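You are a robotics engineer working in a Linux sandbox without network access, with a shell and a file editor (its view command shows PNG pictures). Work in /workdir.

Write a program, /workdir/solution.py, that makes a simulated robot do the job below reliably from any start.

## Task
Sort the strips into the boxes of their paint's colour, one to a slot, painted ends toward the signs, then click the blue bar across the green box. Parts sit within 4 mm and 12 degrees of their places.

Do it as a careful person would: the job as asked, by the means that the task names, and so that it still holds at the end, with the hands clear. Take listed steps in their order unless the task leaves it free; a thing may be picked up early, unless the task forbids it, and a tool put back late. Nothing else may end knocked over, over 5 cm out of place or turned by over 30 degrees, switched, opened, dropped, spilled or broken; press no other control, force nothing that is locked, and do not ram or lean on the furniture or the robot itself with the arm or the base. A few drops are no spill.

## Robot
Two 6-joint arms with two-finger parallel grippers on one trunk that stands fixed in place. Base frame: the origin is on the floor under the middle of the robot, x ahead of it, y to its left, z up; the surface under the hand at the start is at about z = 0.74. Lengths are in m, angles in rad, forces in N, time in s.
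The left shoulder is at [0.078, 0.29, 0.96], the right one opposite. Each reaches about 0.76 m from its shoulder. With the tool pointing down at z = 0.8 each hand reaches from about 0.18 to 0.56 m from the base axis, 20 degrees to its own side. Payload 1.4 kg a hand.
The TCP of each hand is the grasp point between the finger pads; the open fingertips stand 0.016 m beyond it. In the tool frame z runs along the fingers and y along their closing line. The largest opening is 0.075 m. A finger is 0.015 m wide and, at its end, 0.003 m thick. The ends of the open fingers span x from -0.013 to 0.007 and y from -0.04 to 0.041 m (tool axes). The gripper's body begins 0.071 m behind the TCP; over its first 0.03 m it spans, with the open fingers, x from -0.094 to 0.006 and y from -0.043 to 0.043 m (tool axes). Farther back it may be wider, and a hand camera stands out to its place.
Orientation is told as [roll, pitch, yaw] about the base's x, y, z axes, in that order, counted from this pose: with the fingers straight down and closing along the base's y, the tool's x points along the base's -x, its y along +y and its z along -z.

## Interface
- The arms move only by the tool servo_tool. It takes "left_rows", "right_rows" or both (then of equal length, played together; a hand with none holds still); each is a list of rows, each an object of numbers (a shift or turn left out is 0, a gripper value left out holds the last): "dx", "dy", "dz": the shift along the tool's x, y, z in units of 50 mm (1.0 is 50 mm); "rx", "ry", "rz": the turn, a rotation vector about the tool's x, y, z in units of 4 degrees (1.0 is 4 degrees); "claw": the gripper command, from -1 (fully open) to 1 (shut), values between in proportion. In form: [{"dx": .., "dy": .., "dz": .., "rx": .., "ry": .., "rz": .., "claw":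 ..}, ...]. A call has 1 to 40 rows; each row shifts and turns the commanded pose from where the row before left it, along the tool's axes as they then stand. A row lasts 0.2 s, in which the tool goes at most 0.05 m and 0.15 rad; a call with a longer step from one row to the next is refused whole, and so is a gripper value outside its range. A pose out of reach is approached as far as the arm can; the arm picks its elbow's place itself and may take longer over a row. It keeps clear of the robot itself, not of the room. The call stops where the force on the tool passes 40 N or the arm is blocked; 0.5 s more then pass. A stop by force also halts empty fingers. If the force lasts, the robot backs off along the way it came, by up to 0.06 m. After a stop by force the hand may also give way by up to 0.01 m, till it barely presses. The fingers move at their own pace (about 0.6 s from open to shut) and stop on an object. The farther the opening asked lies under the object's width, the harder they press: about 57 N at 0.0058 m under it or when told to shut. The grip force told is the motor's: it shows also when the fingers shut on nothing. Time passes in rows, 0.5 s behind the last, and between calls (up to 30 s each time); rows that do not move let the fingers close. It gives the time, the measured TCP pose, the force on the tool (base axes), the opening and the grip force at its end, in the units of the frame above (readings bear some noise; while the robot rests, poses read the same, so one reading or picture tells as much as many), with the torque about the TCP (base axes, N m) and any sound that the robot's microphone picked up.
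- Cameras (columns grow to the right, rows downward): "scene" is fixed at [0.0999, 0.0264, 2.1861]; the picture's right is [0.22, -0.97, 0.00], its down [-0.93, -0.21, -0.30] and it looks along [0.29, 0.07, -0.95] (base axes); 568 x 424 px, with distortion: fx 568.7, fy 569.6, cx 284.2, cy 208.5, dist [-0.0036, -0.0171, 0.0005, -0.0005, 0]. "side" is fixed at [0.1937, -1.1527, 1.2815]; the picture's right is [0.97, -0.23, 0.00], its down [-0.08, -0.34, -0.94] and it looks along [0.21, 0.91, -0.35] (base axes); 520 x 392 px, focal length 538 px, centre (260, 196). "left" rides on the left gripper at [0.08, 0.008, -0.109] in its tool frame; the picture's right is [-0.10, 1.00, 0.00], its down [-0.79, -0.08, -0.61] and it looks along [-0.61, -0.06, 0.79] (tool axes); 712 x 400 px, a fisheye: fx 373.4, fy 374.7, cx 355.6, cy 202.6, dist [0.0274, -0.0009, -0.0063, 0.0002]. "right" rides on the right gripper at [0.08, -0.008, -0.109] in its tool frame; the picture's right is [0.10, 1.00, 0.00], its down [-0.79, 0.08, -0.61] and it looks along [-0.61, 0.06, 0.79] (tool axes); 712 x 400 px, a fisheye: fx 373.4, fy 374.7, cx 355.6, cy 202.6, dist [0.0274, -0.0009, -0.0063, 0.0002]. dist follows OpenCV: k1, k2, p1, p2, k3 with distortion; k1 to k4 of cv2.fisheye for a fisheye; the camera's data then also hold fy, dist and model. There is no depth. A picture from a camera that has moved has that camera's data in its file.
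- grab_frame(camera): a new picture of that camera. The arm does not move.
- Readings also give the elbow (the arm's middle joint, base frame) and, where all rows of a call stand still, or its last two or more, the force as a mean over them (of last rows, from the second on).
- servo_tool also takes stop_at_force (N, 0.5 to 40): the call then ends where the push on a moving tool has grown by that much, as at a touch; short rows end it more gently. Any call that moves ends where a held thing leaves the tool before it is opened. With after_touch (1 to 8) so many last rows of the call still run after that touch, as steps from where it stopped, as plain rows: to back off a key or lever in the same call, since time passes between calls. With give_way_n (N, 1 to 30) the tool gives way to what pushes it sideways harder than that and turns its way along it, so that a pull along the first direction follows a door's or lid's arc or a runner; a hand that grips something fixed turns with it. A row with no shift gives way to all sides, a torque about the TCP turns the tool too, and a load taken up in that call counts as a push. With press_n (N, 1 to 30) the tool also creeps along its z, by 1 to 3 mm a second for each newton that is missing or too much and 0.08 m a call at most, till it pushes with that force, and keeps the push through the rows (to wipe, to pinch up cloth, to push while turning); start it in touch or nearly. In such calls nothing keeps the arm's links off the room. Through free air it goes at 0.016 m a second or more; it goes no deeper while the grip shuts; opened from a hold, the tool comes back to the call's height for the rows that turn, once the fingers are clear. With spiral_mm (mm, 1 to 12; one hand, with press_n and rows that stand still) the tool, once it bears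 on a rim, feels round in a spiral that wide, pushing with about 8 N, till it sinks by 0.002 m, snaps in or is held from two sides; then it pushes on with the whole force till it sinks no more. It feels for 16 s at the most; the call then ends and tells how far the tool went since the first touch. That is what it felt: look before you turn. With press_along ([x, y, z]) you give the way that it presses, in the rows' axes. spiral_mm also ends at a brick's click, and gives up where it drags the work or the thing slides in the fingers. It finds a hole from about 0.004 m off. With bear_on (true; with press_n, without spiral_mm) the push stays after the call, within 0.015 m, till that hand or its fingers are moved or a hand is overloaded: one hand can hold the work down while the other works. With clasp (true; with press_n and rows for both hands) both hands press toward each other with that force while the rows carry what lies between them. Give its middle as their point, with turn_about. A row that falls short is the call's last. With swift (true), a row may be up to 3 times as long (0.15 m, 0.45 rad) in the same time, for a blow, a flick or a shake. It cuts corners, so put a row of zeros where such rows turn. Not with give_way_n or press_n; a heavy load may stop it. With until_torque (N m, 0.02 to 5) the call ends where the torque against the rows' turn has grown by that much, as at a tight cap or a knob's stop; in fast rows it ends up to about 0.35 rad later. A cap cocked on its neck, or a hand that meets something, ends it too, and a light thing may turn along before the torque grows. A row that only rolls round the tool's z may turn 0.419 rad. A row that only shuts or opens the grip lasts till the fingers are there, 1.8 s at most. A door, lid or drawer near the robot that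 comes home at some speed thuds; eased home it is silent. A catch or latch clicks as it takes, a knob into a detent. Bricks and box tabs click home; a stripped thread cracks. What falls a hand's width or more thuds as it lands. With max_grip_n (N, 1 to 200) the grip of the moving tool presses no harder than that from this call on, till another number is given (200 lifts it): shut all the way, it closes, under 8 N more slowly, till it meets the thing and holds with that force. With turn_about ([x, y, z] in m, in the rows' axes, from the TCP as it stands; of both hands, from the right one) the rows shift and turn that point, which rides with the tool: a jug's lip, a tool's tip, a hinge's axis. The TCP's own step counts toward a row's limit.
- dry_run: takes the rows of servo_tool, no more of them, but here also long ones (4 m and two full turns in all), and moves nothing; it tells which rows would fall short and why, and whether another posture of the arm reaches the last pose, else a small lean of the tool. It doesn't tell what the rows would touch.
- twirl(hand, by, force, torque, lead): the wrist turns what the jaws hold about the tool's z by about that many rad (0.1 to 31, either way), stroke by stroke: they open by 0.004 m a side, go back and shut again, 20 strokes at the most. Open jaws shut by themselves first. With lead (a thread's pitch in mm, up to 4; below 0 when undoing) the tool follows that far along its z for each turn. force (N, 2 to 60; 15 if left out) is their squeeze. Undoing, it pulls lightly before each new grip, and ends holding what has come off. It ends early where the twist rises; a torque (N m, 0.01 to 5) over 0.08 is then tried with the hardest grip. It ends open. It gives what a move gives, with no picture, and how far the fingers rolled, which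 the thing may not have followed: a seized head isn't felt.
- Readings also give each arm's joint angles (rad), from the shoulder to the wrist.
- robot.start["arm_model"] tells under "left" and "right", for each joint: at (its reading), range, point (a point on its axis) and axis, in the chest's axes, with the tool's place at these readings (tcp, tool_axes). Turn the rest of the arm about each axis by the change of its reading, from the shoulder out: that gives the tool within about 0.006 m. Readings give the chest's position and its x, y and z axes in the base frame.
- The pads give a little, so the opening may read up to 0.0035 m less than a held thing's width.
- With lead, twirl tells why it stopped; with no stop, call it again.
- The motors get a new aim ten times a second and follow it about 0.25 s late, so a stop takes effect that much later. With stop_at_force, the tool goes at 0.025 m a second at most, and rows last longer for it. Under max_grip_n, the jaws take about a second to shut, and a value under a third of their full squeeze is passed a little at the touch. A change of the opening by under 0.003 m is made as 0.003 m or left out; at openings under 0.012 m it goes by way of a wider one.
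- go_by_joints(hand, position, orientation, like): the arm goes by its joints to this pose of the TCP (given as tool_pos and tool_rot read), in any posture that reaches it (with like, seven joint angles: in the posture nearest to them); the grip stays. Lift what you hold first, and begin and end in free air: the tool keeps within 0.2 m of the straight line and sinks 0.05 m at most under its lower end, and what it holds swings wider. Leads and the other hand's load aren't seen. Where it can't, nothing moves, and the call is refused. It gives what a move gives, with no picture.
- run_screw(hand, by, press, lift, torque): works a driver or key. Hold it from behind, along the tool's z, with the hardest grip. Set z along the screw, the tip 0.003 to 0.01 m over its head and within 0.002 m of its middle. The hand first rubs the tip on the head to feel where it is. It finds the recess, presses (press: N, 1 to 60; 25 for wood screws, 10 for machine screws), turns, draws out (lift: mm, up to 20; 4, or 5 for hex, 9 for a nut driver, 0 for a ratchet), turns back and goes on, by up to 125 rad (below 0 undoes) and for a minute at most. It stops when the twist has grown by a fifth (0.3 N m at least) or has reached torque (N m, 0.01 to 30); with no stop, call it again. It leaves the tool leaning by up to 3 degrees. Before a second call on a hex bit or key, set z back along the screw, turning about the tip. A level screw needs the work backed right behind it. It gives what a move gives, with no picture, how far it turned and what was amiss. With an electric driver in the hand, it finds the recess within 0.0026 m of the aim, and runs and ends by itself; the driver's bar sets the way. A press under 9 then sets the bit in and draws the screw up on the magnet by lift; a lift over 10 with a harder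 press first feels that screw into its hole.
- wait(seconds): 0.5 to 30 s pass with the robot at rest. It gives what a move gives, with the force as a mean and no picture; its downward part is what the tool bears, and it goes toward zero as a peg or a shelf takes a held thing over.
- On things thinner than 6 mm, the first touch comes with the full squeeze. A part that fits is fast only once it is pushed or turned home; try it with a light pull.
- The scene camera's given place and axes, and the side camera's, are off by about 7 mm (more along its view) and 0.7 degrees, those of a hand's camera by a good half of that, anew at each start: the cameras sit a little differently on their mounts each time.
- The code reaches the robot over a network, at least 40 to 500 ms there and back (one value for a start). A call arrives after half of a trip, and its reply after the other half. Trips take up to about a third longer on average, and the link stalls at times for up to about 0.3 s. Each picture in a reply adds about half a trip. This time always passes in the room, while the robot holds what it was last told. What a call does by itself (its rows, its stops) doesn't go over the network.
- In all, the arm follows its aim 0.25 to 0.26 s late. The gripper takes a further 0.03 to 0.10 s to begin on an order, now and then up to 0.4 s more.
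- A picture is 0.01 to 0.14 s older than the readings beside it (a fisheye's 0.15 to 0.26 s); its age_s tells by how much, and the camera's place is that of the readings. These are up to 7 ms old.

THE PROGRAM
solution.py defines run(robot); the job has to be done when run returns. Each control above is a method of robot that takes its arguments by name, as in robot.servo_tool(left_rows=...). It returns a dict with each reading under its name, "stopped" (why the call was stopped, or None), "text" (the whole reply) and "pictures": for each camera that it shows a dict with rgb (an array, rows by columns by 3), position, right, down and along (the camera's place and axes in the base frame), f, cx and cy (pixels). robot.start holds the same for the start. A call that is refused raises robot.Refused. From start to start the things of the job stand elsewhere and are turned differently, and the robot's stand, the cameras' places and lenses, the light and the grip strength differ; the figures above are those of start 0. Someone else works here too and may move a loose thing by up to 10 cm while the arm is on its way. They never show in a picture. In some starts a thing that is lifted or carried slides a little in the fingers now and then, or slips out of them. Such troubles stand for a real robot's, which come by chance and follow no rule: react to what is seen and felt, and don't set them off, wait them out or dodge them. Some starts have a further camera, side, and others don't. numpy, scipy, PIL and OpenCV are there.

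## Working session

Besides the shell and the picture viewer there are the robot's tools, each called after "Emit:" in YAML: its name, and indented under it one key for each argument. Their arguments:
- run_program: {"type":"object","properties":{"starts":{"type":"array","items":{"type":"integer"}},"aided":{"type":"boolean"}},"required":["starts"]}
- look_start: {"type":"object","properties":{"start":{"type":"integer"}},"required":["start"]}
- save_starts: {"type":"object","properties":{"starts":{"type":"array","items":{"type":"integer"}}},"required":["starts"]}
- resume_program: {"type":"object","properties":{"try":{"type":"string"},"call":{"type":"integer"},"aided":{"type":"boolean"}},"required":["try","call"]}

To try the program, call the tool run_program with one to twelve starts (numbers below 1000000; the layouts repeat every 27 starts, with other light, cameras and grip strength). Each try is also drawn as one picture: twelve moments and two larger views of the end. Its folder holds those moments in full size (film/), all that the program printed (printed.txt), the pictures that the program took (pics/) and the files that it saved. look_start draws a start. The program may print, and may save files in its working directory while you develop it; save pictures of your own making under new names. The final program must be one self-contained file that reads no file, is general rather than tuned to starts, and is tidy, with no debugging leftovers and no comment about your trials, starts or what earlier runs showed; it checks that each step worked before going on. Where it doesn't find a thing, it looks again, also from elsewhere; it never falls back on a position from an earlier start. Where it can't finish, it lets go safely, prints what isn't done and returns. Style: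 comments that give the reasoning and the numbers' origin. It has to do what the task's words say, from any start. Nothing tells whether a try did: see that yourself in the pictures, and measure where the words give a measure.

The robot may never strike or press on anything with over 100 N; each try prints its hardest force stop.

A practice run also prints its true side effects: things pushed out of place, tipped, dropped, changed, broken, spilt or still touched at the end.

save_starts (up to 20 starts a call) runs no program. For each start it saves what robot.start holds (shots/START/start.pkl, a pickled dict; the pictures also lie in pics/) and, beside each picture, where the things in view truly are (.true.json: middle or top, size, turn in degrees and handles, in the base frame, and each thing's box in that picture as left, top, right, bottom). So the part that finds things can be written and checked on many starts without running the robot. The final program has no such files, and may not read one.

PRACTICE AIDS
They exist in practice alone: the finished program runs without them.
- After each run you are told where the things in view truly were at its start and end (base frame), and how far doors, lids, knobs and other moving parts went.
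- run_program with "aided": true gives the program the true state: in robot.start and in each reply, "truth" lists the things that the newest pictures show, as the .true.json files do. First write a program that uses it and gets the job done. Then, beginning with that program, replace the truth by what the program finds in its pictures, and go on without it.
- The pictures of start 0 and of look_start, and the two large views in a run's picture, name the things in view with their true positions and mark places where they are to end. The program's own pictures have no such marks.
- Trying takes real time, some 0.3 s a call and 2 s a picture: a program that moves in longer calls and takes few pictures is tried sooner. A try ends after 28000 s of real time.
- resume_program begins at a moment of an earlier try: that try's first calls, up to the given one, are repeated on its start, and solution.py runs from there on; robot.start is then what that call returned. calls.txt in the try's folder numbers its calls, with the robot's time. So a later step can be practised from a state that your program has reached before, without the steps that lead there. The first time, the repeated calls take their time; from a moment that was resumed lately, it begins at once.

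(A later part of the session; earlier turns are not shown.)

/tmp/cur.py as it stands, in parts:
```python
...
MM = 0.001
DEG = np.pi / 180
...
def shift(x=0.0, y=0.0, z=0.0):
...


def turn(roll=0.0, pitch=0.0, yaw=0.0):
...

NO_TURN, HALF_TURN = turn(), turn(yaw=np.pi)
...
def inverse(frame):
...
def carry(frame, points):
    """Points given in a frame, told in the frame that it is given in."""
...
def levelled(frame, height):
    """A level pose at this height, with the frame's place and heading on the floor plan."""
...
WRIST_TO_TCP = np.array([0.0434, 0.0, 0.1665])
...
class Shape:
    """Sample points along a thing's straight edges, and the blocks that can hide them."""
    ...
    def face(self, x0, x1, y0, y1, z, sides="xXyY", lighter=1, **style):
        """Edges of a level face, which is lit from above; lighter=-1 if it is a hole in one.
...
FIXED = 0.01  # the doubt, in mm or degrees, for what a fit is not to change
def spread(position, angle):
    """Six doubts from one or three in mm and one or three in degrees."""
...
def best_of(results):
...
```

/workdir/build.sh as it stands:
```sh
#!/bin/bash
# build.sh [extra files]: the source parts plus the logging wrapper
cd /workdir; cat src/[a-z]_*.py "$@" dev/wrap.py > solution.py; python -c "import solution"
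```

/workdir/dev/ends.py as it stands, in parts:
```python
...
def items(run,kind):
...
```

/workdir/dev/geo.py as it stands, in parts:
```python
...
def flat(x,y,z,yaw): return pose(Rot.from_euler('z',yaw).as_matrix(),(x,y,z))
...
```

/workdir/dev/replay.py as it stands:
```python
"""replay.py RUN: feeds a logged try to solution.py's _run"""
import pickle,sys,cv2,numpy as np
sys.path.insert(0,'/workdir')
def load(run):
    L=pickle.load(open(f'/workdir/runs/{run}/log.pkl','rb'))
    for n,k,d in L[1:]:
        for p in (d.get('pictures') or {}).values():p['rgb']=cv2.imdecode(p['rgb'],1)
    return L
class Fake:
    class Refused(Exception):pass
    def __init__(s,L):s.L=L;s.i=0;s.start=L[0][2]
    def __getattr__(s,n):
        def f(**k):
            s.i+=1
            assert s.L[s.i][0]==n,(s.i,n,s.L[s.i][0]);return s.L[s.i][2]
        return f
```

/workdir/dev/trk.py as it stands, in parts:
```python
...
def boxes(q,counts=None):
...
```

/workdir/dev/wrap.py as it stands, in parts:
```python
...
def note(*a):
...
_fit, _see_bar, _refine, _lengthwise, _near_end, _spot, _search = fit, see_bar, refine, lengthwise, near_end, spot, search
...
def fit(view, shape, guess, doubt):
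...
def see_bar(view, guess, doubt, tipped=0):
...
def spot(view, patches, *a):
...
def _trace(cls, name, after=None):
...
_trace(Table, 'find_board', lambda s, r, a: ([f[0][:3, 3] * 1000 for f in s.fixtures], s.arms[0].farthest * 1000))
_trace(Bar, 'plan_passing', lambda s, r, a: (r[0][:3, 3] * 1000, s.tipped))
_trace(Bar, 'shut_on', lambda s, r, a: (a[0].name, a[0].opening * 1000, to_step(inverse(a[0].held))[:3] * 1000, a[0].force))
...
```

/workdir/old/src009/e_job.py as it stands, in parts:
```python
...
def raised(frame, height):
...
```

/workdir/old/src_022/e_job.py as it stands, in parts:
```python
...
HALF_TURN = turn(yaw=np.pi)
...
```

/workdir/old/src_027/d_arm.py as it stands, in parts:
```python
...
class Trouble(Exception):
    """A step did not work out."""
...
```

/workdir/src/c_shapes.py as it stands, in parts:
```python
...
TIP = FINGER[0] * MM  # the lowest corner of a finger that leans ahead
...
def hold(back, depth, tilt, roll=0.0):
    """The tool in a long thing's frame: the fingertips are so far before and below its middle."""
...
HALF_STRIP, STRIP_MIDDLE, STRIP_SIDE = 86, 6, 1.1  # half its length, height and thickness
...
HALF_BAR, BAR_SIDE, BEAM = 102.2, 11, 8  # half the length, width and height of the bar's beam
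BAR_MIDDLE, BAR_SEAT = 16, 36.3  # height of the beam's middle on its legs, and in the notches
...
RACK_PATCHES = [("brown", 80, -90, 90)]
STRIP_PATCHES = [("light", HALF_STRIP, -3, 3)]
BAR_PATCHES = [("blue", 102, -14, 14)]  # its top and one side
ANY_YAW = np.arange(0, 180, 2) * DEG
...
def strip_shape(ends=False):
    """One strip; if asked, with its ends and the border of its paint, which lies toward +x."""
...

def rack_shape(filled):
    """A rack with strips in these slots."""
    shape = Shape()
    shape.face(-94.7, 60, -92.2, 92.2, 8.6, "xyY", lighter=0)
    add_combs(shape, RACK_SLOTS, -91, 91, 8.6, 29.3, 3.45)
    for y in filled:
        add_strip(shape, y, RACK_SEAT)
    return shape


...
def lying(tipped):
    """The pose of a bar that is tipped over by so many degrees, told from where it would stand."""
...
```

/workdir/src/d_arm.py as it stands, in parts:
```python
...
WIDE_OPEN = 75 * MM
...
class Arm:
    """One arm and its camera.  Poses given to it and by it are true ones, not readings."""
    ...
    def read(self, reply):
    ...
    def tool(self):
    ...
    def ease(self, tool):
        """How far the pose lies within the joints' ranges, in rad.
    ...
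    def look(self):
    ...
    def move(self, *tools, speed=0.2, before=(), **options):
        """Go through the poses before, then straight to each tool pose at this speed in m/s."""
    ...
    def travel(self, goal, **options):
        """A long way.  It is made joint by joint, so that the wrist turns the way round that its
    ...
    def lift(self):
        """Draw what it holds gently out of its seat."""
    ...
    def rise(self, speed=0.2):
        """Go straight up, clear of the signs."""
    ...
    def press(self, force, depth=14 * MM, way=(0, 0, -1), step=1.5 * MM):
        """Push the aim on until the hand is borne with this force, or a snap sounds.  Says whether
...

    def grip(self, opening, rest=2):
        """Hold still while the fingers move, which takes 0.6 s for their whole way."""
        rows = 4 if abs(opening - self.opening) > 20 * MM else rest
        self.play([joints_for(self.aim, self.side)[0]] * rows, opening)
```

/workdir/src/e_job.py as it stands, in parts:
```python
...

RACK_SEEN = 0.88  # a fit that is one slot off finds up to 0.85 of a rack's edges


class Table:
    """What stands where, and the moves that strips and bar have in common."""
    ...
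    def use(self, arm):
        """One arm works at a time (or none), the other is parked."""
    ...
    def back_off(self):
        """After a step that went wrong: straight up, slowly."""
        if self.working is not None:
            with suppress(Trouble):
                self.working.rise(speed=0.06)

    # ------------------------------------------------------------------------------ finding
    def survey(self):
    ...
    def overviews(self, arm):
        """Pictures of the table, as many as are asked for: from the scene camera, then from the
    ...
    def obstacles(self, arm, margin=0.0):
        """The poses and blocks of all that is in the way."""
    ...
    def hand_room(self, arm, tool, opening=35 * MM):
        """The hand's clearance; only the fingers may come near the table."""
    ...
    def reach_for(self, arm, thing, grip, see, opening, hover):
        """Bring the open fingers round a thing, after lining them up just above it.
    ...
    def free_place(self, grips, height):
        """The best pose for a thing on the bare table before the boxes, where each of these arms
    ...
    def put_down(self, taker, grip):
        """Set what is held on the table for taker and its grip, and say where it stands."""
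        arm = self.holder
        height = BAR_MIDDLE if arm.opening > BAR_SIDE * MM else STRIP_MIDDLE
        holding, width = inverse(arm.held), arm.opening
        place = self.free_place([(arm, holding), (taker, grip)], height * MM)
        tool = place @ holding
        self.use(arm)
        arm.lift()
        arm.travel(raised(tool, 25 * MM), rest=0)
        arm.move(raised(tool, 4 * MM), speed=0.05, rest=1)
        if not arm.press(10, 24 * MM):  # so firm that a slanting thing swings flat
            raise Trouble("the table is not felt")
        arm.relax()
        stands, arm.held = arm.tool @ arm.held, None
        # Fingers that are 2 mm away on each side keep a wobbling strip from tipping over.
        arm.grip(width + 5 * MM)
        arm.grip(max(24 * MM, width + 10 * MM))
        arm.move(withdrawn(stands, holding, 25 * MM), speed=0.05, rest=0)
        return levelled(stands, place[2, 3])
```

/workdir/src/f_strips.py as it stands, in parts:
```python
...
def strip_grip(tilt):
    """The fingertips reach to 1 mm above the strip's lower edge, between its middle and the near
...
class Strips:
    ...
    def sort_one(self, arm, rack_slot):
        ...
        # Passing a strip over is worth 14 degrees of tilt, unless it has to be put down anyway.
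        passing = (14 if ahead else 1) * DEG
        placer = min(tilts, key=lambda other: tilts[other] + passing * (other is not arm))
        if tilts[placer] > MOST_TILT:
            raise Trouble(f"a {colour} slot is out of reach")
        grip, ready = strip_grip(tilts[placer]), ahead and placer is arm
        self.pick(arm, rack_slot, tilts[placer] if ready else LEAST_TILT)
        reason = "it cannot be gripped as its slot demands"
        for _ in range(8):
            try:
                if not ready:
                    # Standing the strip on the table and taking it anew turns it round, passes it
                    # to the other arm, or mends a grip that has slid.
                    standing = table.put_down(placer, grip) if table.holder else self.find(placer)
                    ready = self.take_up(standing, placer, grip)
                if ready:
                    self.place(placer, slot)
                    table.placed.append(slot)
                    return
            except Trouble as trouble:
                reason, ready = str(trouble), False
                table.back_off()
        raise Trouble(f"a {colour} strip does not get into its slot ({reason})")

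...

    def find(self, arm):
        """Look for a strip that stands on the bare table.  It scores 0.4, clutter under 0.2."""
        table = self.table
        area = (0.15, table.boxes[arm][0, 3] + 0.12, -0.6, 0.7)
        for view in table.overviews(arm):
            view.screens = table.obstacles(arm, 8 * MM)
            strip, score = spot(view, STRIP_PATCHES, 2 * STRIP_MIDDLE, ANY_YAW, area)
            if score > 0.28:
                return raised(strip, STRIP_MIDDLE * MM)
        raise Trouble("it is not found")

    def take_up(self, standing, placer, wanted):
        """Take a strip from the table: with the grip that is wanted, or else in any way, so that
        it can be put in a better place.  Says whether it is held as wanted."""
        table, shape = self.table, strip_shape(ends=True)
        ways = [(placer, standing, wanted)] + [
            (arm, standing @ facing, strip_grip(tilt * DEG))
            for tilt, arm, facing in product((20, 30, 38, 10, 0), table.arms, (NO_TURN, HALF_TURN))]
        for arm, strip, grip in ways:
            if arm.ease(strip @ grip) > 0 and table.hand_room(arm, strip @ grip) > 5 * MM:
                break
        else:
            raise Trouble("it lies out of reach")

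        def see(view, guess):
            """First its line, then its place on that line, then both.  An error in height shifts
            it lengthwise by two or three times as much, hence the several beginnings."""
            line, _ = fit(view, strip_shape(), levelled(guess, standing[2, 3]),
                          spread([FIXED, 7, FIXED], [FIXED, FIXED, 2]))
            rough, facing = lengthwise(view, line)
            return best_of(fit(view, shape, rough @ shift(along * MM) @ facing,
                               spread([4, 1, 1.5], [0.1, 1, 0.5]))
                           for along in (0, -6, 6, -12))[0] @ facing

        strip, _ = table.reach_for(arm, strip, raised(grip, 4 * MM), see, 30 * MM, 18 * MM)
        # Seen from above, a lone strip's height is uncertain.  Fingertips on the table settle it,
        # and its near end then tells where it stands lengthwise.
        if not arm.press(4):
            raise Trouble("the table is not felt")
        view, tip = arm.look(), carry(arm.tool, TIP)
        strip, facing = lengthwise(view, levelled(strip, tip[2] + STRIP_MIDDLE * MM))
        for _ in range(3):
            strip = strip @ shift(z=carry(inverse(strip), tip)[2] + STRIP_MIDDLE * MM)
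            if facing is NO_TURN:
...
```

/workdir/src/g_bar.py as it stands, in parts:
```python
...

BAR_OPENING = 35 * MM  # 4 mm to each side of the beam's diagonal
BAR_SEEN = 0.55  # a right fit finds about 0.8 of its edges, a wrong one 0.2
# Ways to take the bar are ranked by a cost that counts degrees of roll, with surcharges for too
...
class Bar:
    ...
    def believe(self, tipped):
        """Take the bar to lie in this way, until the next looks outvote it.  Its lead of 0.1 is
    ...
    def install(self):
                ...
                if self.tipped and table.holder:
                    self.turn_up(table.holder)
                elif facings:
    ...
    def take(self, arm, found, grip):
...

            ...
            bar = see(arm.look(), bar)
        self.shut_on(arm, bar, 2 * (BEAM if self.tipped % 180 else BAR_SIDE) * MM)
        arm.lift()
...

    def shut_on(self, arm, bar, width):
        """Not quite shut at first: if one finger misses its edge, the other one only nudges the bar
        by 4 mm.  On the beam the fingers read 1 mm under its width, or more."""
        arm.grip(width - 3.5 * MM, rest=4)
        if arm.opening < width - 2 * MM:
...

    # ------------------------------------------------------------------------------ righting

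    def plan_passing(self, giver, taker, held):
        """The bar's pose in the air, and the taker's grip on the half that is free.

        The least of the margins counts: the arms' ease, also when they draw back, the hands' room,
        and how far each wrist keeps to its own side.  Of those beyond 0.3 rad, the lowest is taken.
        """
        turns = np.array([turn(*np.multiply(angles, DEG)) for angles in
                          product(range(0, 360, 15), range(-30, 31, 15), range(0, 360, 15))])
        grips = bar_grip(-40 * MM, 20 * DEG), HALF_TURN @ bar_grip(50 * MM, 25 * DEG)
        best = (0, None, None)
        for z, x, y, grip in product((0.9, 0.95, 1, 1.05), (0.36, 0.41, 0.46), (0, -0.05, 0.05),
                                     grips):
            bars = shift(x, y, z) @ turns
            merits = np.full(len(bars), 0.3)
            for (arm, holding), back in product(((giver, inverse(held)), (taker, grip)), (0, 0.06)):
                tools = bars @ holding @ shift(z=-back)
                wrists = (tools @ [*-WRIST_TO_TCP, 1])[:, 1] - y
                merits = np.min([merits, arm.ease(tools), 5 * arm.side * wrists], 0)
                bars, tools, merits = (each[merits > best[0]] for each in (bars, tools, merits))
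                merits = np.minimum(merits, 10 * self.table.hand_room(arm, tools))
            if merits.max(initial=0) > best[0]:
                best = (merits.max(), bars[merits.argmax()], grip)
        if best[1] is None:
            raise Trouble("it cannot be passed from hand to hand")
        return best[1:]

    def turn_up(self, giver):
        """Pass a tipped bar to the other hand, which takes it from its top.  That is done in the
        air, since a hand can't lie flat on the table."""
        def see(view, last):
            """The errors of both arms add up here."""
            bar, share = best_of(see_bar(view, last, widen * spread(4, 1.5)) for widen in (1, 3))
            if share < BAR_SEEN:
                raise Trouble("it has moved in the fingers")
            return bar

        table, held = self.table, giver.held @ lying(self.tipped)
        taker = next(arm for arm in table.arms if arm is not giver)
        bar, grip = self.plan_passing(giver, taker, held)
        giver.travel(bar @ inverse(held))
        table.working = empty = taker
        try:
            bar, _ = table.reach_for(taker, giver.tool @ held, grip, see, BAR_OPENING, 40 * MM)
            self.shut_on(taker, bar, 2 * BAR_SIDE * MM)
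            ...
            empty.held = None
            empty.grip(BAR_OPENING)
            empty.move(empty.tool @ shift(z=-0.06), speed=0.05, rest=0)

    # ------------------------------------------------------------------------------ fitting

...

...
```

```bash
cd /workdir && python - <<'EOF'
def sub(p, a, b):
    s = open(p).read(); assert s.count(a) == 1, (p, a, s.count(a)); open(p, 'w').write(s.replace(a, b))
g = open('src/g_bar.py').read()
i, j = g.index('    # ------------------------------------------------------------------------------ righting'), g.index('    # ------------------------------------------------------------------------------ fitting')
g = g[:i] + '''    def turn_up(self):
        """Right the tipped bar that is held."""
        def see(view, last):
            """The errors of both arms add up here."""
            bar, share = best_of(see_bar(view, last, widen * spread(4, 1.5)) for widen in (1, 3))
            if share < BAR_SEEN:
                raise Trouble("it has moved in the fingers")
            return bar

        self.table.pass_on(lying(self.tipped), see, lambda arm, bar: self.shut_on(arm, bar, 0))
        self.believe(0)

''' + g[j:]
open('src/g_bar.py', 'w').write(g)
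sub('src/g_bar.py', 'self.turn_up(table.holder)', 'self.turn_up()')
sub('src/g_bar.py', 'self.shut_on(arm, bar, 2 * (BEAM if self.tipped % 180 else BAR_SIDE) * MM)', 'self.shut_on(arm, bar, self.tipped)')
sub('src/g_bar.py', '''    def shut_on(self, arm, bar, width):''', '''    def shut_on(self, arm, bar, tipped):''')
sub('src/g_bar.py', '''        arm.grip(width - 3.5 * MM, rest=4)''', '''        width = 2 * (BEAM if tipped % 180 else BAR_SIDE) * MM
        arm.grip(width - 3.5 * MM, rest=4)''')
with open('src/e_job.py', 'a') as f:
    f.write('''
    def plan_passing(self, giver, taker, held):
        """A long thing's pose in the air, and the taker's grip on the half that is free.

        The least of the margins counts: the arms' ease, also when they draw back, the hands' room,
        and how far each wrist keeps to its own side.  Of those beyond 0.3 rad, the lowest is taken.
        """
        turns = np.array([turn(*np.multiply(angles, DEG)) for angles in
                          product(range(0, 360, 15), range(-30, 31, 15), range(0, 360, 15))])
        grips = hold(-40 * MM, 5 * MM, 20 * DEG), HALF_TURN @ hold(50 * MM, 5 * MM, 25 * DEG)
        best = (0, None, None)
        for z, x, y, grip in product((0.9, 0.95, 1, 1.05), (0.36, 0.41, 0.46), (0, -0.05, 0.05),
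                                     grips):
            places = shift(x, y, z) @ turns
            merits = np.full(len(places), 0.3)
            for (arm, holding), back in product(((giver, inverse(held)), (taker, grip)), (0, 0.06)):
                tools = places @ holding @ shift(z=-back)
                wrists = (tools @ [*-WRIST_TO_TCP, 1])[:, 1] - y
                merits = np.min([merits, arm.ease(tools), 5 * arm.side * wrists], 0)
                places, tools, merits = (each[merits > best[0]] for each in (places, tools, merits))
                merits = np.minimum(merits, 10 * self.hand_room(arm, tools))
            if merits.max(initial=0) > best[0]:
                best = (merits.max(), places[merits.argmax()], grip)
        if best[1] is None:
            raise Trouble("it cannot be passed from hand to hand")
        return best[1:]

    def pass_on(self, tipping, see, shut):
        """Pass a thing that was taken up tipped over to the other hand, which takes it from its
        top.  That is done in the air, since a hand can't lie flat on the table.

        tipping is its pose, told from where it would stand.  see is as in reach_for, and
        shut(arm, pose) closes the fingers on it.
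        """
        giver, taker = self.arms if self.holder is self.arms[0] else self.arms[::-1]
        held = giver.held @ tipping
        thing, grip = self.plan_passing(giver, taker, held)
        giver.travel(thing @ inverse(held))
        self.working = empty = taker
        try:
            thing, _ = self.reach_for(taker, giver.tool @ held, grip, see, OPENING, 40 * MM)
            shut(taker, thing)
            self.working = empty = giver
        finally:  # one hand lets go and draws back; it is the next to be parked
            empty.held = None
            empty.grip(OPENING)
            empty.move(empty.tool @ shift(z=-0.06), speed=0.05, rest=0)
''')
sub('src/e_job.py', 'OPENING, 40 * MM)', 'BAR_OPENING, 40 * MM)')
sub('src/e_job.py', 'empty.grip(OPENING)', 'empty.grip(BAR_OPENING)')
sub('src/g_bar.py', '''BAR_OPENING = 35 * MM  # 4 mm to each side of the beam's diagonal
''', '')
sub('src/e_job.py', '''RACK_SEEN = 0.88  # a fit that is one slot off finds up to 0.85 of a rack's edges
''', '''RACK_SEEN = 0.88  # a fit that is one slot off finds up to 0.85 of a rack's edges
BAR_OPENING = 35 * MM  # 4 mm to each side of the beam's diagonal
''')
sub('src/e_job.py', '''        """After a step that went wrong: straight up, slowly."""
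        if self.working is not None:
            with suppress(Trouble):
                self.working.rise(speed=0.06)
''', '''        """After a step that went wrong: straight up, slowly.  A stop halts the fingers too, so
        first they shut on what they are to hold, or get clear of what they are not."""
        arm = self.working
        if arm is not None:
            with suppress(Trouble):
                arm.grip(min(arm.opening + 5 * MM, WIDE_OPEN) if arm.held is None else 0)
            with suppress(Trouble):
                arm.rise(speed=0.06)
''')
sub('src/e_job.py', '''        height = BAR_MIDDLE if arm.opening > BAR_SIDE * MM else STRIP_MIDDLE
''', '''        # The fingers read 11 mm at most on a strip, and 15 mm or more on the bar.
        height = BAR_MIDDLE if arm.opening > 13 * MM else STRIP_MIDDLE
''')
sub('src/c_shapes.py', '''STRIP_PATCHES = [("light", HALF_STRIP, -3, 3)]
''', '''STRIP_PATCHES, FLAT_PATCHES = [("light", HALF_STRIP, -3, 3)], [("light", HALF_STRIP, -7, 7)]
''')
sub('src/c_shapes.py', '''def rack_shape(filled):''', '''def flat_shape():
    """A strip that lies flat, in the frame that it would have standing there."""
    shape = Shape()
    outline = (-HALF_STRIP, HALF_STRIP, -STRIP_MIDDLE, STRIP_MIDDLE, 2 * STRIP_SIDE - STRIP_MIDDLE)
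    shape.face(*outline, "yY", 0)
    shape.face(*outline, "xX", 0, spacing=1)
    return shape


def rack_shape(filled):''')
sub('src/f_strips.py', '''                    standing = table.put_down(placer, grip) if table.holder else self.find(placer)
                    ready = self.take_up(standing, placer, grip)
''', '''                    ready = self.take_up(self.stand(placer, grip), placer, grip)
''')
sub('src/f_strips.py', 'for _ in range(8):', 'for _ in range(12):')
s = open('src/f_strips.py').read()
i, j = s.index('    def find(self, arm):'), s.index('    def take_up(')
s = s[:i] + '''    def stand(self, placer, grip):
        """Get the strip to stand on the bare table, whether it is held or lost, and say where."""
        if not self.table.holder:
            strip, patches = self.find(placer)
            if patches is STRIP_PATCHES:
                return strip
            self.turn_up(strip)
        return self.table.put_down(placer, grip)

    def find(self, arm):
        """Look for a strip on the bare table: its pose, and whether it matches the pattern of one
        that stands or lies flat.  It scores 0.4 or more, clutter under 0.2."""
        table = self.table
        area = (0.15, table.boxes[arm][0, 3] + 0.12, -0.6, 0.7)
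        for view in table.overviews(arm):
            view.screens = table.obstacles(arm, 8 * MM)
            for patches, top in ((STRIP_PATCHES, 2 * STRIP_MIDDLE), (FLAT_PATCHES, 2 * STRIP_SIDE)):
                strip, score = spot(view, patches, top, ANY_YAW, area)
                if score > 0.28:
                    return raised(strip, STRIP_MIDDLE * MM), patches
        raise Trouble("it is not found")

    def ways_to_take(self, strip, grips, first=()):
        """The first arm, pose and grip with which a strip on the table can be reached."""
        ways = product(grips, self.table.arms, (strip, strip @ HALF_TURN))
        for grip, arm, facing in (*first, *ways):
            if arm.ease(facing @ grip) > 0 and self.table.hand_room(arm, facing @ grip) > 5 * MM:
                return grip, arm, facing
        raise Trouble("it lies out of reach")

    def turn_up(self, flat):
        """Pinch a flat strip by its edges, and let the other hand take it by its faces.  Upright
        fingers meet most of those edges."""
        def see(view, guess):
            strip, share = fit(view, flat_shape(), levelled(guess, flat[2, 3]),
                               spread([8, 6, 2], [FIXED, FIXED, 2]))
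            if share < 0.6:
                raise Trouble("it does not lie where it was")
            return strip

        def see_line(view, guess):
            return fit(view, strip_shape(), guess, spread([FIXED, 3, FIXED], [FIXED, FIXED, 1]))[0]

        def shut(arm, strip):
            arm.held = inverse(arm.tool) @ strip
            arm.grip(0)

        table = self.table
        grip, arm, strip = self.ways_to_take(flat, [
            hold(45 * MM, STRIP_MIDDLE * MM, tilt * DEG) for tilt in (0, 10, 20, 30)])
        strip, _ = table.reach_for(arm, strip, raised(grip, 5 * MM), see, 24 * MM, 18 * MM)
        table.touch_down(arm)
        shut(arm, levelled(strip, carry(arm.tool, TIP)[2] + STRIP_MIDDLE * MM))
        arm.lift()
        table.pass_on(shift(z=(STRIP_SIDE - STRIP_MIDDLE) * MM) @ turn(np.pi / 2), see_line, shut)

''' + s[j:]
open('src/f_strips.py', 'w').write(s)
sub('src/f_strips.py', '''        ways = [(placer, standing, wanted)] + [
            (arm, standing @ facing, strip_grip(tilt * DEG))
            for tilt, arm, facing in product((20, 30, 38, 10, 0), table.arms, (NO_TURN, HALF_TURN))]
        for arm, strip, grip in ways:
            if arm.ease(strip @ grip) > 0 and table.hand_room(arm, strip @ grip) > 5 * MM:
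                break
        else:
            raise Trouble("it lies out of reach")
''', '''        grips = [strip_grip(tilt * DEG) for tilt in (20, 30, 38, 10, 0)]
        grip, arm, strip = self.way_to_take(standing, grips, (wanted, placer, standing))
''')
sub('src/f_strips.py', 'def ways_to_take(self, strip, grips, first=()):', 'def way_to_take(self, strip, grips, *preferred):')
sub('src/f_strips.py', '''"""The first arm, pose and grip with which a strip on the table can be reached."""''', '''"""The first grip, arm and pose with which a strip on the table can be reached."""''')
sub('src/f_strips.py', '(*first, *ways)', '(*preferred, *ways)')
sub('src/f_strips.py', 'self.ways_to_take(', 'self.way_to_take(')
sub('src/f_strips.py', '''        if not arm.press(4):
            raise Trouble("the table is not felt")
        view, tip''', '''        arm.touch_down(4)
        view, tip''')
sub('src/f_strips.py', 'table.touch_down(arm)', 'arm.touch_down(4)')
sub('src/e_job.py', '''        if not arm.press(10, 24 * MM):  # so firm that a slanting thing swings flat
            raise Trouble("the table is not felt")
        arm.relax()
''', '''        arm.touch_down(10, 24 * MM)  # so firm that a slanting thing swings flat
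''')
sub('src/d_arm.py', '''    def grip(self, opening, rest=2):''', '''    def touch_down(self, force, depth=14 * MM):
        """Feel for the table and ease off: fingertips that bear on it jam when they move."""
        if not self.press(force, depth):
            raise Trouble("the table is not felt")
        self.relax()

    def grip(self, opening, rest=2):''')
sub('dev/wrap.py', "_trace(Bar, 'plan_passing', lambda s, r, a: (r[0][:3, 3] * 1000, s.tipped))", "_trace(Table, 'plan_passing', lambda s, r, a: (a[0].name, a[0].opening * 1000, r[0][:3, 3] * 1000)); _trace(Strips, 'turn_up'); _trace(Arm, 'touch_down', lambda s, r, a: (s.tool[:3, 3] * 1000, s.force))")
EOF
cat > dev/t_flat2.py <<'EOF'


def run(robot):
    table = Table(robot)
    table.survey()
    strips = Strips(table)
    rng = np.random.default_rng(int(abs(robot.start['left_tool_pos'][0]) * 1e4))
    state = dict(drop=False)
    put_down = Table.put_down
    def dropping(self, taker, grip):
        if not state['drop']:
            return put_down(self, taker, grip)
        state['drop'] = False
        arm = self.holder
        place = self.free_place([(arm, inverse(arm.held))], 6 * MM)
        place = shift(*rng.uniform(-0.015, 0.015, 2)) @ place
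        self.use(arm); arm.lift()
        arm.travel(raised(place @ turn(0.3 * rng.choice([-1, 1])) @ inverse(arm.held), 0.03))
        arm.held = None
        arm.grip(40 * MM)
        raise Trouble('fake drop')
    Table.put_down = dropping
    relax = Arm.relax
    def relaxing(self):
        if _sys._getframe(2).f_code.co_name != 'take_up':
            return relax(self)
        strip = _sys._getframe(2).f_locals['strip']
        def end():
            view, tip = self.look(), carry(self.tool, TIP)
            s, facing = _lengthwise(view, levelled(strip, tip[2] + STRIP_MIDDLE * MM))
            s = s @ shift(_near_end(view, s, 12))
            return (inverse(self.tool) @ s)[:3, 3] * 1000, s[:3, 3] * 1000
        a = end(); f = self.force[2]; relax(self); b = end()
        note('RELAX', f, self.force[2], b[0] - a[0], b[1] - a[1])
    Arm.relax = relaxing
    for arm in table.arms:
        for slot in [y for y, p in table.waiting[arm].items() if not p[1]][:2]:
            state['drop'] = True
            try:
                strips.sort_one(arm, slot)
            except Trouble:
                table.back_off(); table.use(None); return
    table.use(None)
EOF
awk 'length>100{print FILENAME": "FNR}' src/*.py; ./build.sh dev/t_flat2.py
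```

```text
(no output)
```

Emit:
run_program:
  starts: [578,571]
  aided: true

```text
start 578: the program ran to its end; ended at 690 s after 436 calls; force stops 0; side effects: none; picture: runs/054_start578/film.png
truly, at the start (base frame, m): yellow-tipped strip middle [0.378, 0.384, 0.766], turned -75.0 degrees; green-tipped strip middle [0.384, 0.362, 0.766], turned -75.0 degrees; green-tipped strip middle [0.389, 0.341, 0.766], turned 105.0 degrees; yellow-tipped strip middle [0.395, 0.32, 0.766], turned -75.0 degrees; green-tipped strip middle [0.401, 0.299, 0.766], turned -75.0 degrees; yellow-tipped strip middle [0.407, 0.277, 0.766], turned 105.0 degrees; yellow-tipped strip middle [0.412, 0.256, 0.766], turned -75.0 degrees; green-tipped strip middle [0.418, 0.235, 0.766], turned -75.0 degrees; green-tipped strip middle [0.448, -0.254, 0.766], turned -98.0 degrees; red-tipped strip middle [0.445, -0.276, 0.766], turned 82.0 degrees; green-tipped strip middle [0.442, -0.298, 0.766], turned -98.0 degrees; green-tipped strip middle [0.439, -0.32, 0.766], turned -98.0 degrees; red-tipped strip middle [0.436, -0.341, 0.766], turned -98.0 degrees; red-tipped strip middle [0.433, -0.363, 0.766], turned -98.0 degrees; green-tipped strip middle [0.43, -0.385, 0.766], turned 82.0 degrees; red-tipped strip middle [0.427, -0.407, 0.766], turned -98.0 degrees
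truly, at the end (base frame, m): yellow-tipped strip middle [0.378, 0.383, 0.766], turned -75.0 degrees; green-tipped strip middle [0.384, 0.362, 0.766], turned -75.0 degrees; green-tipped strip middle [0.511, 0.066, 0.766], turned -90.0 degrees; yellow-tipped strip middle [0.395, 0.32, 0.766], turned -75.0 degrees; green-tipped strip middle [0.401, 0.299, 0.766], turned -75.0 degrees; yellow-tipped strip middle [0.511, 0.186, 0.766], turned -90.0 degrees; yellow-tipped strip middle [0.412, 0.256, 0.766], turned -75.0 degrees; green-tipped strip middle [0.418, 0.235, 0.766], turned -75.0 degrees; green-tipped strip middle [0.448, -0.254, 0.766], turned -98.0 degrees; red-tipped strip middle [0.509, -0.206, 0.766], turned 90.0 degrees; green-tipped strip middle [0.442, -0.298, 0.766], turned -98.0 degrees; green-tipped strip middle [0.439, -0.32, 0.766], turned -98.0 degrees; red-tipped strip middle [0.436, -0.341, 0.766], turned -98.0 degrees; red-tipped strip middle [0.433, -0.363, 0.766], turned -98.0 degrees; green-tipped strip middle [0.509, -0.087, 0.766], turned 90.0 degrees; red-tipped strip middle [0.427, -0.407, 0.766], turned -98.0 degrees

start 571: the program ran to its end; ended at 715 s after 441 calls; force stops 0; side effects: none; picture: runs/054_start571/film.png
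truly, at the start (base frame, m): yellow-tipped strip middle [0.502, 0.466, 0.766], turned -85.0 degrees; green-tipped strip middle [0.504, 0.444, 0.766], turned -85.0 degrees; green-tipped strip middle [0.505, 0.423, 0.766], turned 95.0 degrees; yellow-tipped strip middle [0.507, 0.401, 0.766], turned -85.0 degrees; green-tipped strip middle [0.509, 0.379, 0.766], turned -85.0 degrees; yellow-tipped strip middle [0.511, 0.357, 0.766], turned 95.0 degrees; yellow-tipped strip middle [0.513, 0.335, 0.766], turned -85.0 degrees; green-tipped strip middle [0.515, 0.313, 0.766], turned -85.0 degrees; green-tipped strip middle [0.431, -0.243, 0.766], turned -88.0 degrees; red-tipped strip middle [0.431, -0.265, 0.766], turned 92.0 degrees; green-tipped strip middle [0.432, -0.287, 0.766], turned -88.0 degrees; green-tipped strip middle [0.433, -0.309, 0.766], turned -88.0 degrees; red-tipped strip middle [0.434, -0.331, 0.766], turned -88.0 degrees; red-tipped strip middle [0.435, -0.353, 0.766], turned -88.0 degrees; green-tipped strip middle [0.436, -0.375, 0.766], turned 92.0 degrees; red-tipped strip middle [0.437, -0.397, 0.766], turned -88.0 degrees
truly, at the end (base frame, m): yellow-tipped strip middle [0.502, 0.466, 0.766], turned -85.0 degrees; green-tipped strip middle [0.504, 0.444, 0.766], turned -85.0 degrees; green-tipped strip middle [0.509, 0.117, 0.766], turned 90.0 degrees; yellow-tipped strip middle [0.507, 0.4, 0.766], turned -85.0 degrees; green-tipped strip middle [0.509, 0.379, 0.766], turned -85.0 degrees; yellow-tipped strip middle [0.512, 0.236, 0.766], turned 90.0 degrees; yellow-tipped strip middle [0.513, 0.335, 0.766], turned -85.0 degrees; green-tipped strip middle [0.515, 0.313, 0.766], turned -85.0 degrees; green-tipped strip middle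 [0.431, -0.243, 0.766], turned -88.0 degrees; red-tipped strip middle [0.511, -0.156, 0.766], turned 90.0 degrees; green-tipped strip middle [0.432, -0.287, 0.766], turned -88.0 degrees; green-tipped strip middle [0.433, -0.309, 0.766], turned -88.0 degrees; red-tipped strip middle [0.434, -0.331, 0.766], turned -88.0 degrees; red-tipped strip middle [0.435, -0.353, 0.766], turned -88.0 degrees; green-tipped strip middle [0.511, -0.037, 0.766], turned -90.0 degrees; red-tipped strip middle [0.437, -0.397, 0.766], turned -88.0 degrees
```

```bash
cd /workdir && cat src/[a-z]_*.py > solution.py; for r in 578 571; do grep -E 'TROUBLE|RELAX|plan_passing|spot light|seated|fit:see_line|STOP' runs/054_start$r/notes.txt | tr -s ' ' | cut -c1-110 | grep -v 'fake'; done | head -70; python dev/fin.py 054
```

```text
[19 98] spot light [156. 645.] 112.0 0.02
[19 98] spot light [288. -12.] 90.0 0.81
[22 117] < plan_passing left 10.8 [360. 0. 900.]
[23 129] fit:see_line 0.98 [-0. 6.27 0. -0. -0. 3.24] [358.98 7.9 900.8 ]
[24 131] fit:see_line 0.81 [-0. 1.36 0. 0. -0. 0.98] [358.63 9.07 901.4 ]
[25 135] fit:see_line 0.48 [-0. -0.68 -0. -0. 0. 4.49] [358.81 8.48 901.1 ]
[40 256] seated 1.0
[44 284] spot light [ 222. -552.] 88.0 0.03
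[44 284] spot light [297. -18.] 90.0 0.85
[46 305] < plan_passing left 10.8 [360. 0. 900.]
[47 316] fit:see_line 0.97 [-0. 7.1 0. -0. -0. 2.67] [359.85 7.62 902.86]
[48 318] fit:see_line 0.77 [-0. -0.07 0. 0. -0. -3.08] [359.87 7.56 902.83]
[49 320] fit:see_line 0.48 [-0. 0.23 -0. -0. 0. 6.59] [359.81 7.76 902.94]
[50 321] fit:see_line 0.55 [-0. -0.35 -0. -0. 0. -0.72] [359.9 7.46 902.78]
[65 437] seated 0.97
[68 467] spot light [159. 636.] 114.0 0.04
[68 467] spot light [279. 12.] 92.0 0.83
[71 487] < plan_passing left 10.8 [360. 0. 900.]
[72 499] fit:see_line 0.98 [ 0. 6.16 0. -0. 0. -5.5 ] [359.51 5.66 900.65]
[73 500] fit:see_line 0.93 [-0. 0.52 -0. -0. 0. 1.97] [359.39 6.11 900.88]
[74 502] fit:see_line 0.61 [ 0. -0.36 -0. -0. 0. 4.4 ] [359.48 5.8 900.72]
[82 561] seated 1.0
[85 587] spot light [ 225. -555.] 88.0 0.05
[85 587] spot light [294. 9.] 90.0 0.78
[88 609] < plan_passing left 10.8 [360. 0. 900.]
[89 621] fit:see_line 0.93 [ 0. 7.17 -0. -0. 0. -1.65] [355.89 8.28 901.1 ]
[90 622] fit:see_line 0.95 [ 0. 0.02 -0. -0. 0. -2.15] [355.88 8.3 901.11]
[91 625] fit:see_line 0.45 [ 0. -0.49 -0. -0. -0. 2.41] [356. 7.88 900.89]
[100 684] seated 0.99
[19 99] spot light [ 201. -483.] 152.0 0.0
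[19 99] spot light [306. -36.] 90.0 0.72
[22 119] < plan_passing left 10.6 [360. 0. 900.]
[23 131] fit:see_line 0.98 [ 0. 7.36 -0. -0. 0. 1.52] [357.14 6.08 902.53]
[24 133] fit:see_line 0.83 [ 0. 0.5 -0. -0. 0. 4.2] [357.01 6.51 902.75]
[25 137] fit:see_line 0.5 [ 0. -0.93 -0. 0. -0. -11.89] [357.25 5.71 902.34]
[26 140] fit:see_line 0.43 [-0. -0.01 0. 0. 0. 8.06] [357.26 5.7 902.34]
[37 254] seated 1.0
[40 280] spot light [309. 573.] 82.0 0.01
[40 280] spot light [306. -18.] 90.0 0.7
[43 300] < plan_passing left 10.6 [360. 0. 900.]
[44 312] fit:see_line 0.98 [ 0. 7.6 -0. -0. 0. -0.58] [355.98 6.88 902.15]
[45 314] fit:see_line 0.7 [ 0. -0.12 -0. -0. 0. -0.65] [356.01 6.78 902.1 ]
[46 316] fit:see_line 0.45 [ 0. -0.59 0. 0. -0. -7.97] [356.16 6.27 901.84]
[47 318] fit:see_line 0.36 [-0. 0.79 -0. -0. 0. 7.73] [355.96 6.95 902.19]
[62 442] seated 1.0
[65 473] spot light [345. -96.] 30.0 0.02
[65 473] spot light [297. 36.] 90.0 0.76
[68 493] < plan_passing left 10.6 [360. 0. 900.]
[69 505] fit:see_line 0.96 [ 0. 6.39 -0. -0. 0. -9.25] [357.47 5.18 899.29]
[70 507] fit:see_line 0.89 [-0. 2.1 -0. -0. 0. 5.18] [356.97 6.99 900.24]
[71 509] fit:see_line 0.84 [-0. -0.2 -0. -0. 0. 4.79] [357.01 6.82 900.15]
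[72 512] fit:see_line 0.62 [ 0. -0.78 0. 0. -0. -7.71] [357.21 6.15 899.8 ]
[80 582] seated 1.0
[84 608] spot light [ 291. -144.] 42.0 0.02
[84 608] spot light [303. 21.] 90.0 0.75
[87 630] < plan_passing left 10.6 [360. 0. 900.]
[88 642] fit:see_line 0.93 [-0. 7.53 -0. -0. 0. -1.85] [357.73 6.58 903.38]
[89 643] fit:see_line 0.85 [-0. -0.15 0. 0. -0. -1.62] [357.76 6.45 903.32]
[90 646] fit:see_line 0.68 [ 0. -0.39 -0. -0. -0. -0.03] [357.86 6.12 903.15]
[98 709] seated 1.0
```

View /workdir/v/a.png

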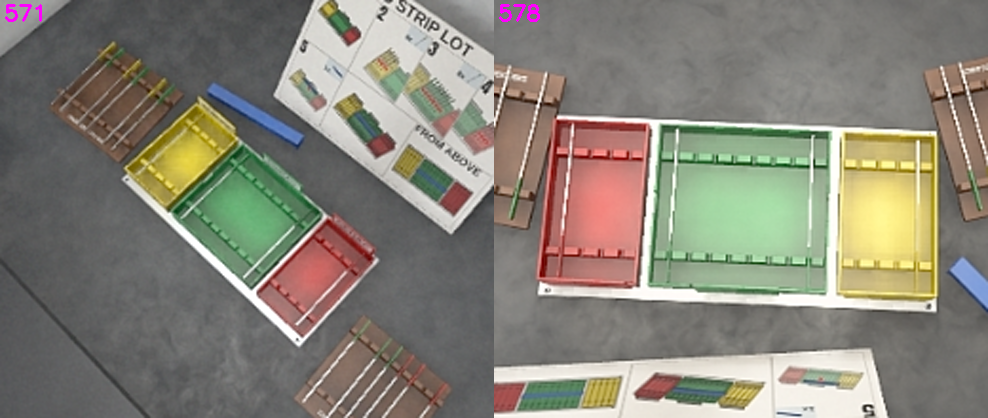

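```bash
cd /workdir && python dev/show.py 054_start578 21,22,23,25,26,29 3 0.6; grep -E 'touch_down|< press' runs/054_start578/notes.txt | tr -s ' ' | cut -c1-100 | head -12; grep -c 'fit:see_held' runs/054_start5*/notes.txt
```

```text
[22 114] < press True [286.53 26.8 756.98] [0.3 0.4 4.5]
[22 114] < touch_down [287.34 25.67 757.67] [-2.2 1.7 1.2]
[25 157] < press True [ 281.16 -231.8 760.2 ] [-1.3 4.8 20.7]
[25 158] < touch_down [ 281.7 -231.58 760.88] [0.8 1.5 0.9]
[30 189] < press True [ 261.12 -170.73 763.52] [-0.4 0.4 5.7]
[30 190] < touch_down [ 261.12 -170.73 763.52] [-0.9 1.1 -0.7]
[31 205] < press True [253.63 250.14 756.1 ] [-2.2 1.8 13.2]
[31 206] < touch_down [255.17 249.79 756.99] [-1.8 -0.8 0.6]
[33 229] < press True [255.74 322.43 755.69] [ 1.3 1.2 19.4]
[33 230] < touch_down [255.96 322.61 755.92] [-1.7 -1.2 4.5]
[46 301] < press True [296.77 18.54 757.31] [-0.7 2.5 5.5]
[46 302] < touch_down [296.72 18.6 757.51] [ 1.4 -1.5 -1.2]
runs/054_start571/notes.txt:10
runs/054_start578/notes.txt:15
```

View /workdir/v/a.png

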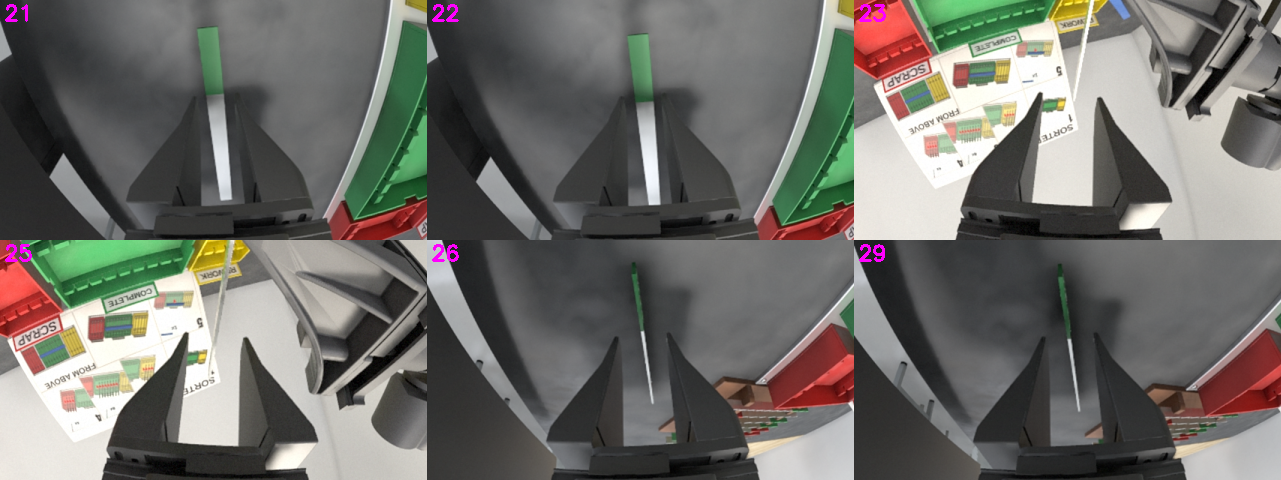

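```bash
cd /workdir && cat > dev/t_relax.py <<'EOF'


def run(robot):
    table = Table(robot)
    table.survey()
    strips = Strips(table)
    relax = Arm.relax
    def relaxing(self):
        f = _sys._getframe(3)
        if f.f_code.co_name != 'take_up':
            return relax(self)
        strip = f.f_locals['strip']
        def end():
            view, tip = self.look(), carry(self.tool, TIP)
            s, facing = _lengthwise(view, levelled(strip, tip[2] + STRIP_MIDDLE * MM))
            for _ in range(2):
                s = s @ shift(_near_end(view, s, 12))
                s = _refine(view, strip_shape(), s, s, spread([FIXED, 2, FIXED], [FIXED, FIXED, 1]))[0]
            return s, (inverse(s) @ self.tool @ shift(*TIP))[:3, 3] * 1000, self.tool @ shift(*TIP)
        a = end(); f = self.force[2]; relax(self); b = end()
        note('RELAX', f, self.force[2], 'seen', b[1] - a[1], 'read', (b[2] - a[2])[:3, 3] @ a[0][:3, :3] * 1000)
    Arm.relax = relaxing
    for arm in table.arms:
        for slot in [y for y, p in table.waiting[arm].items() if not p[1]]:
            strips.sort_one(arm, slot)
    table.use(None)
EOF
./build.sh dev/t_relax.py
```

```text
(no output)
```

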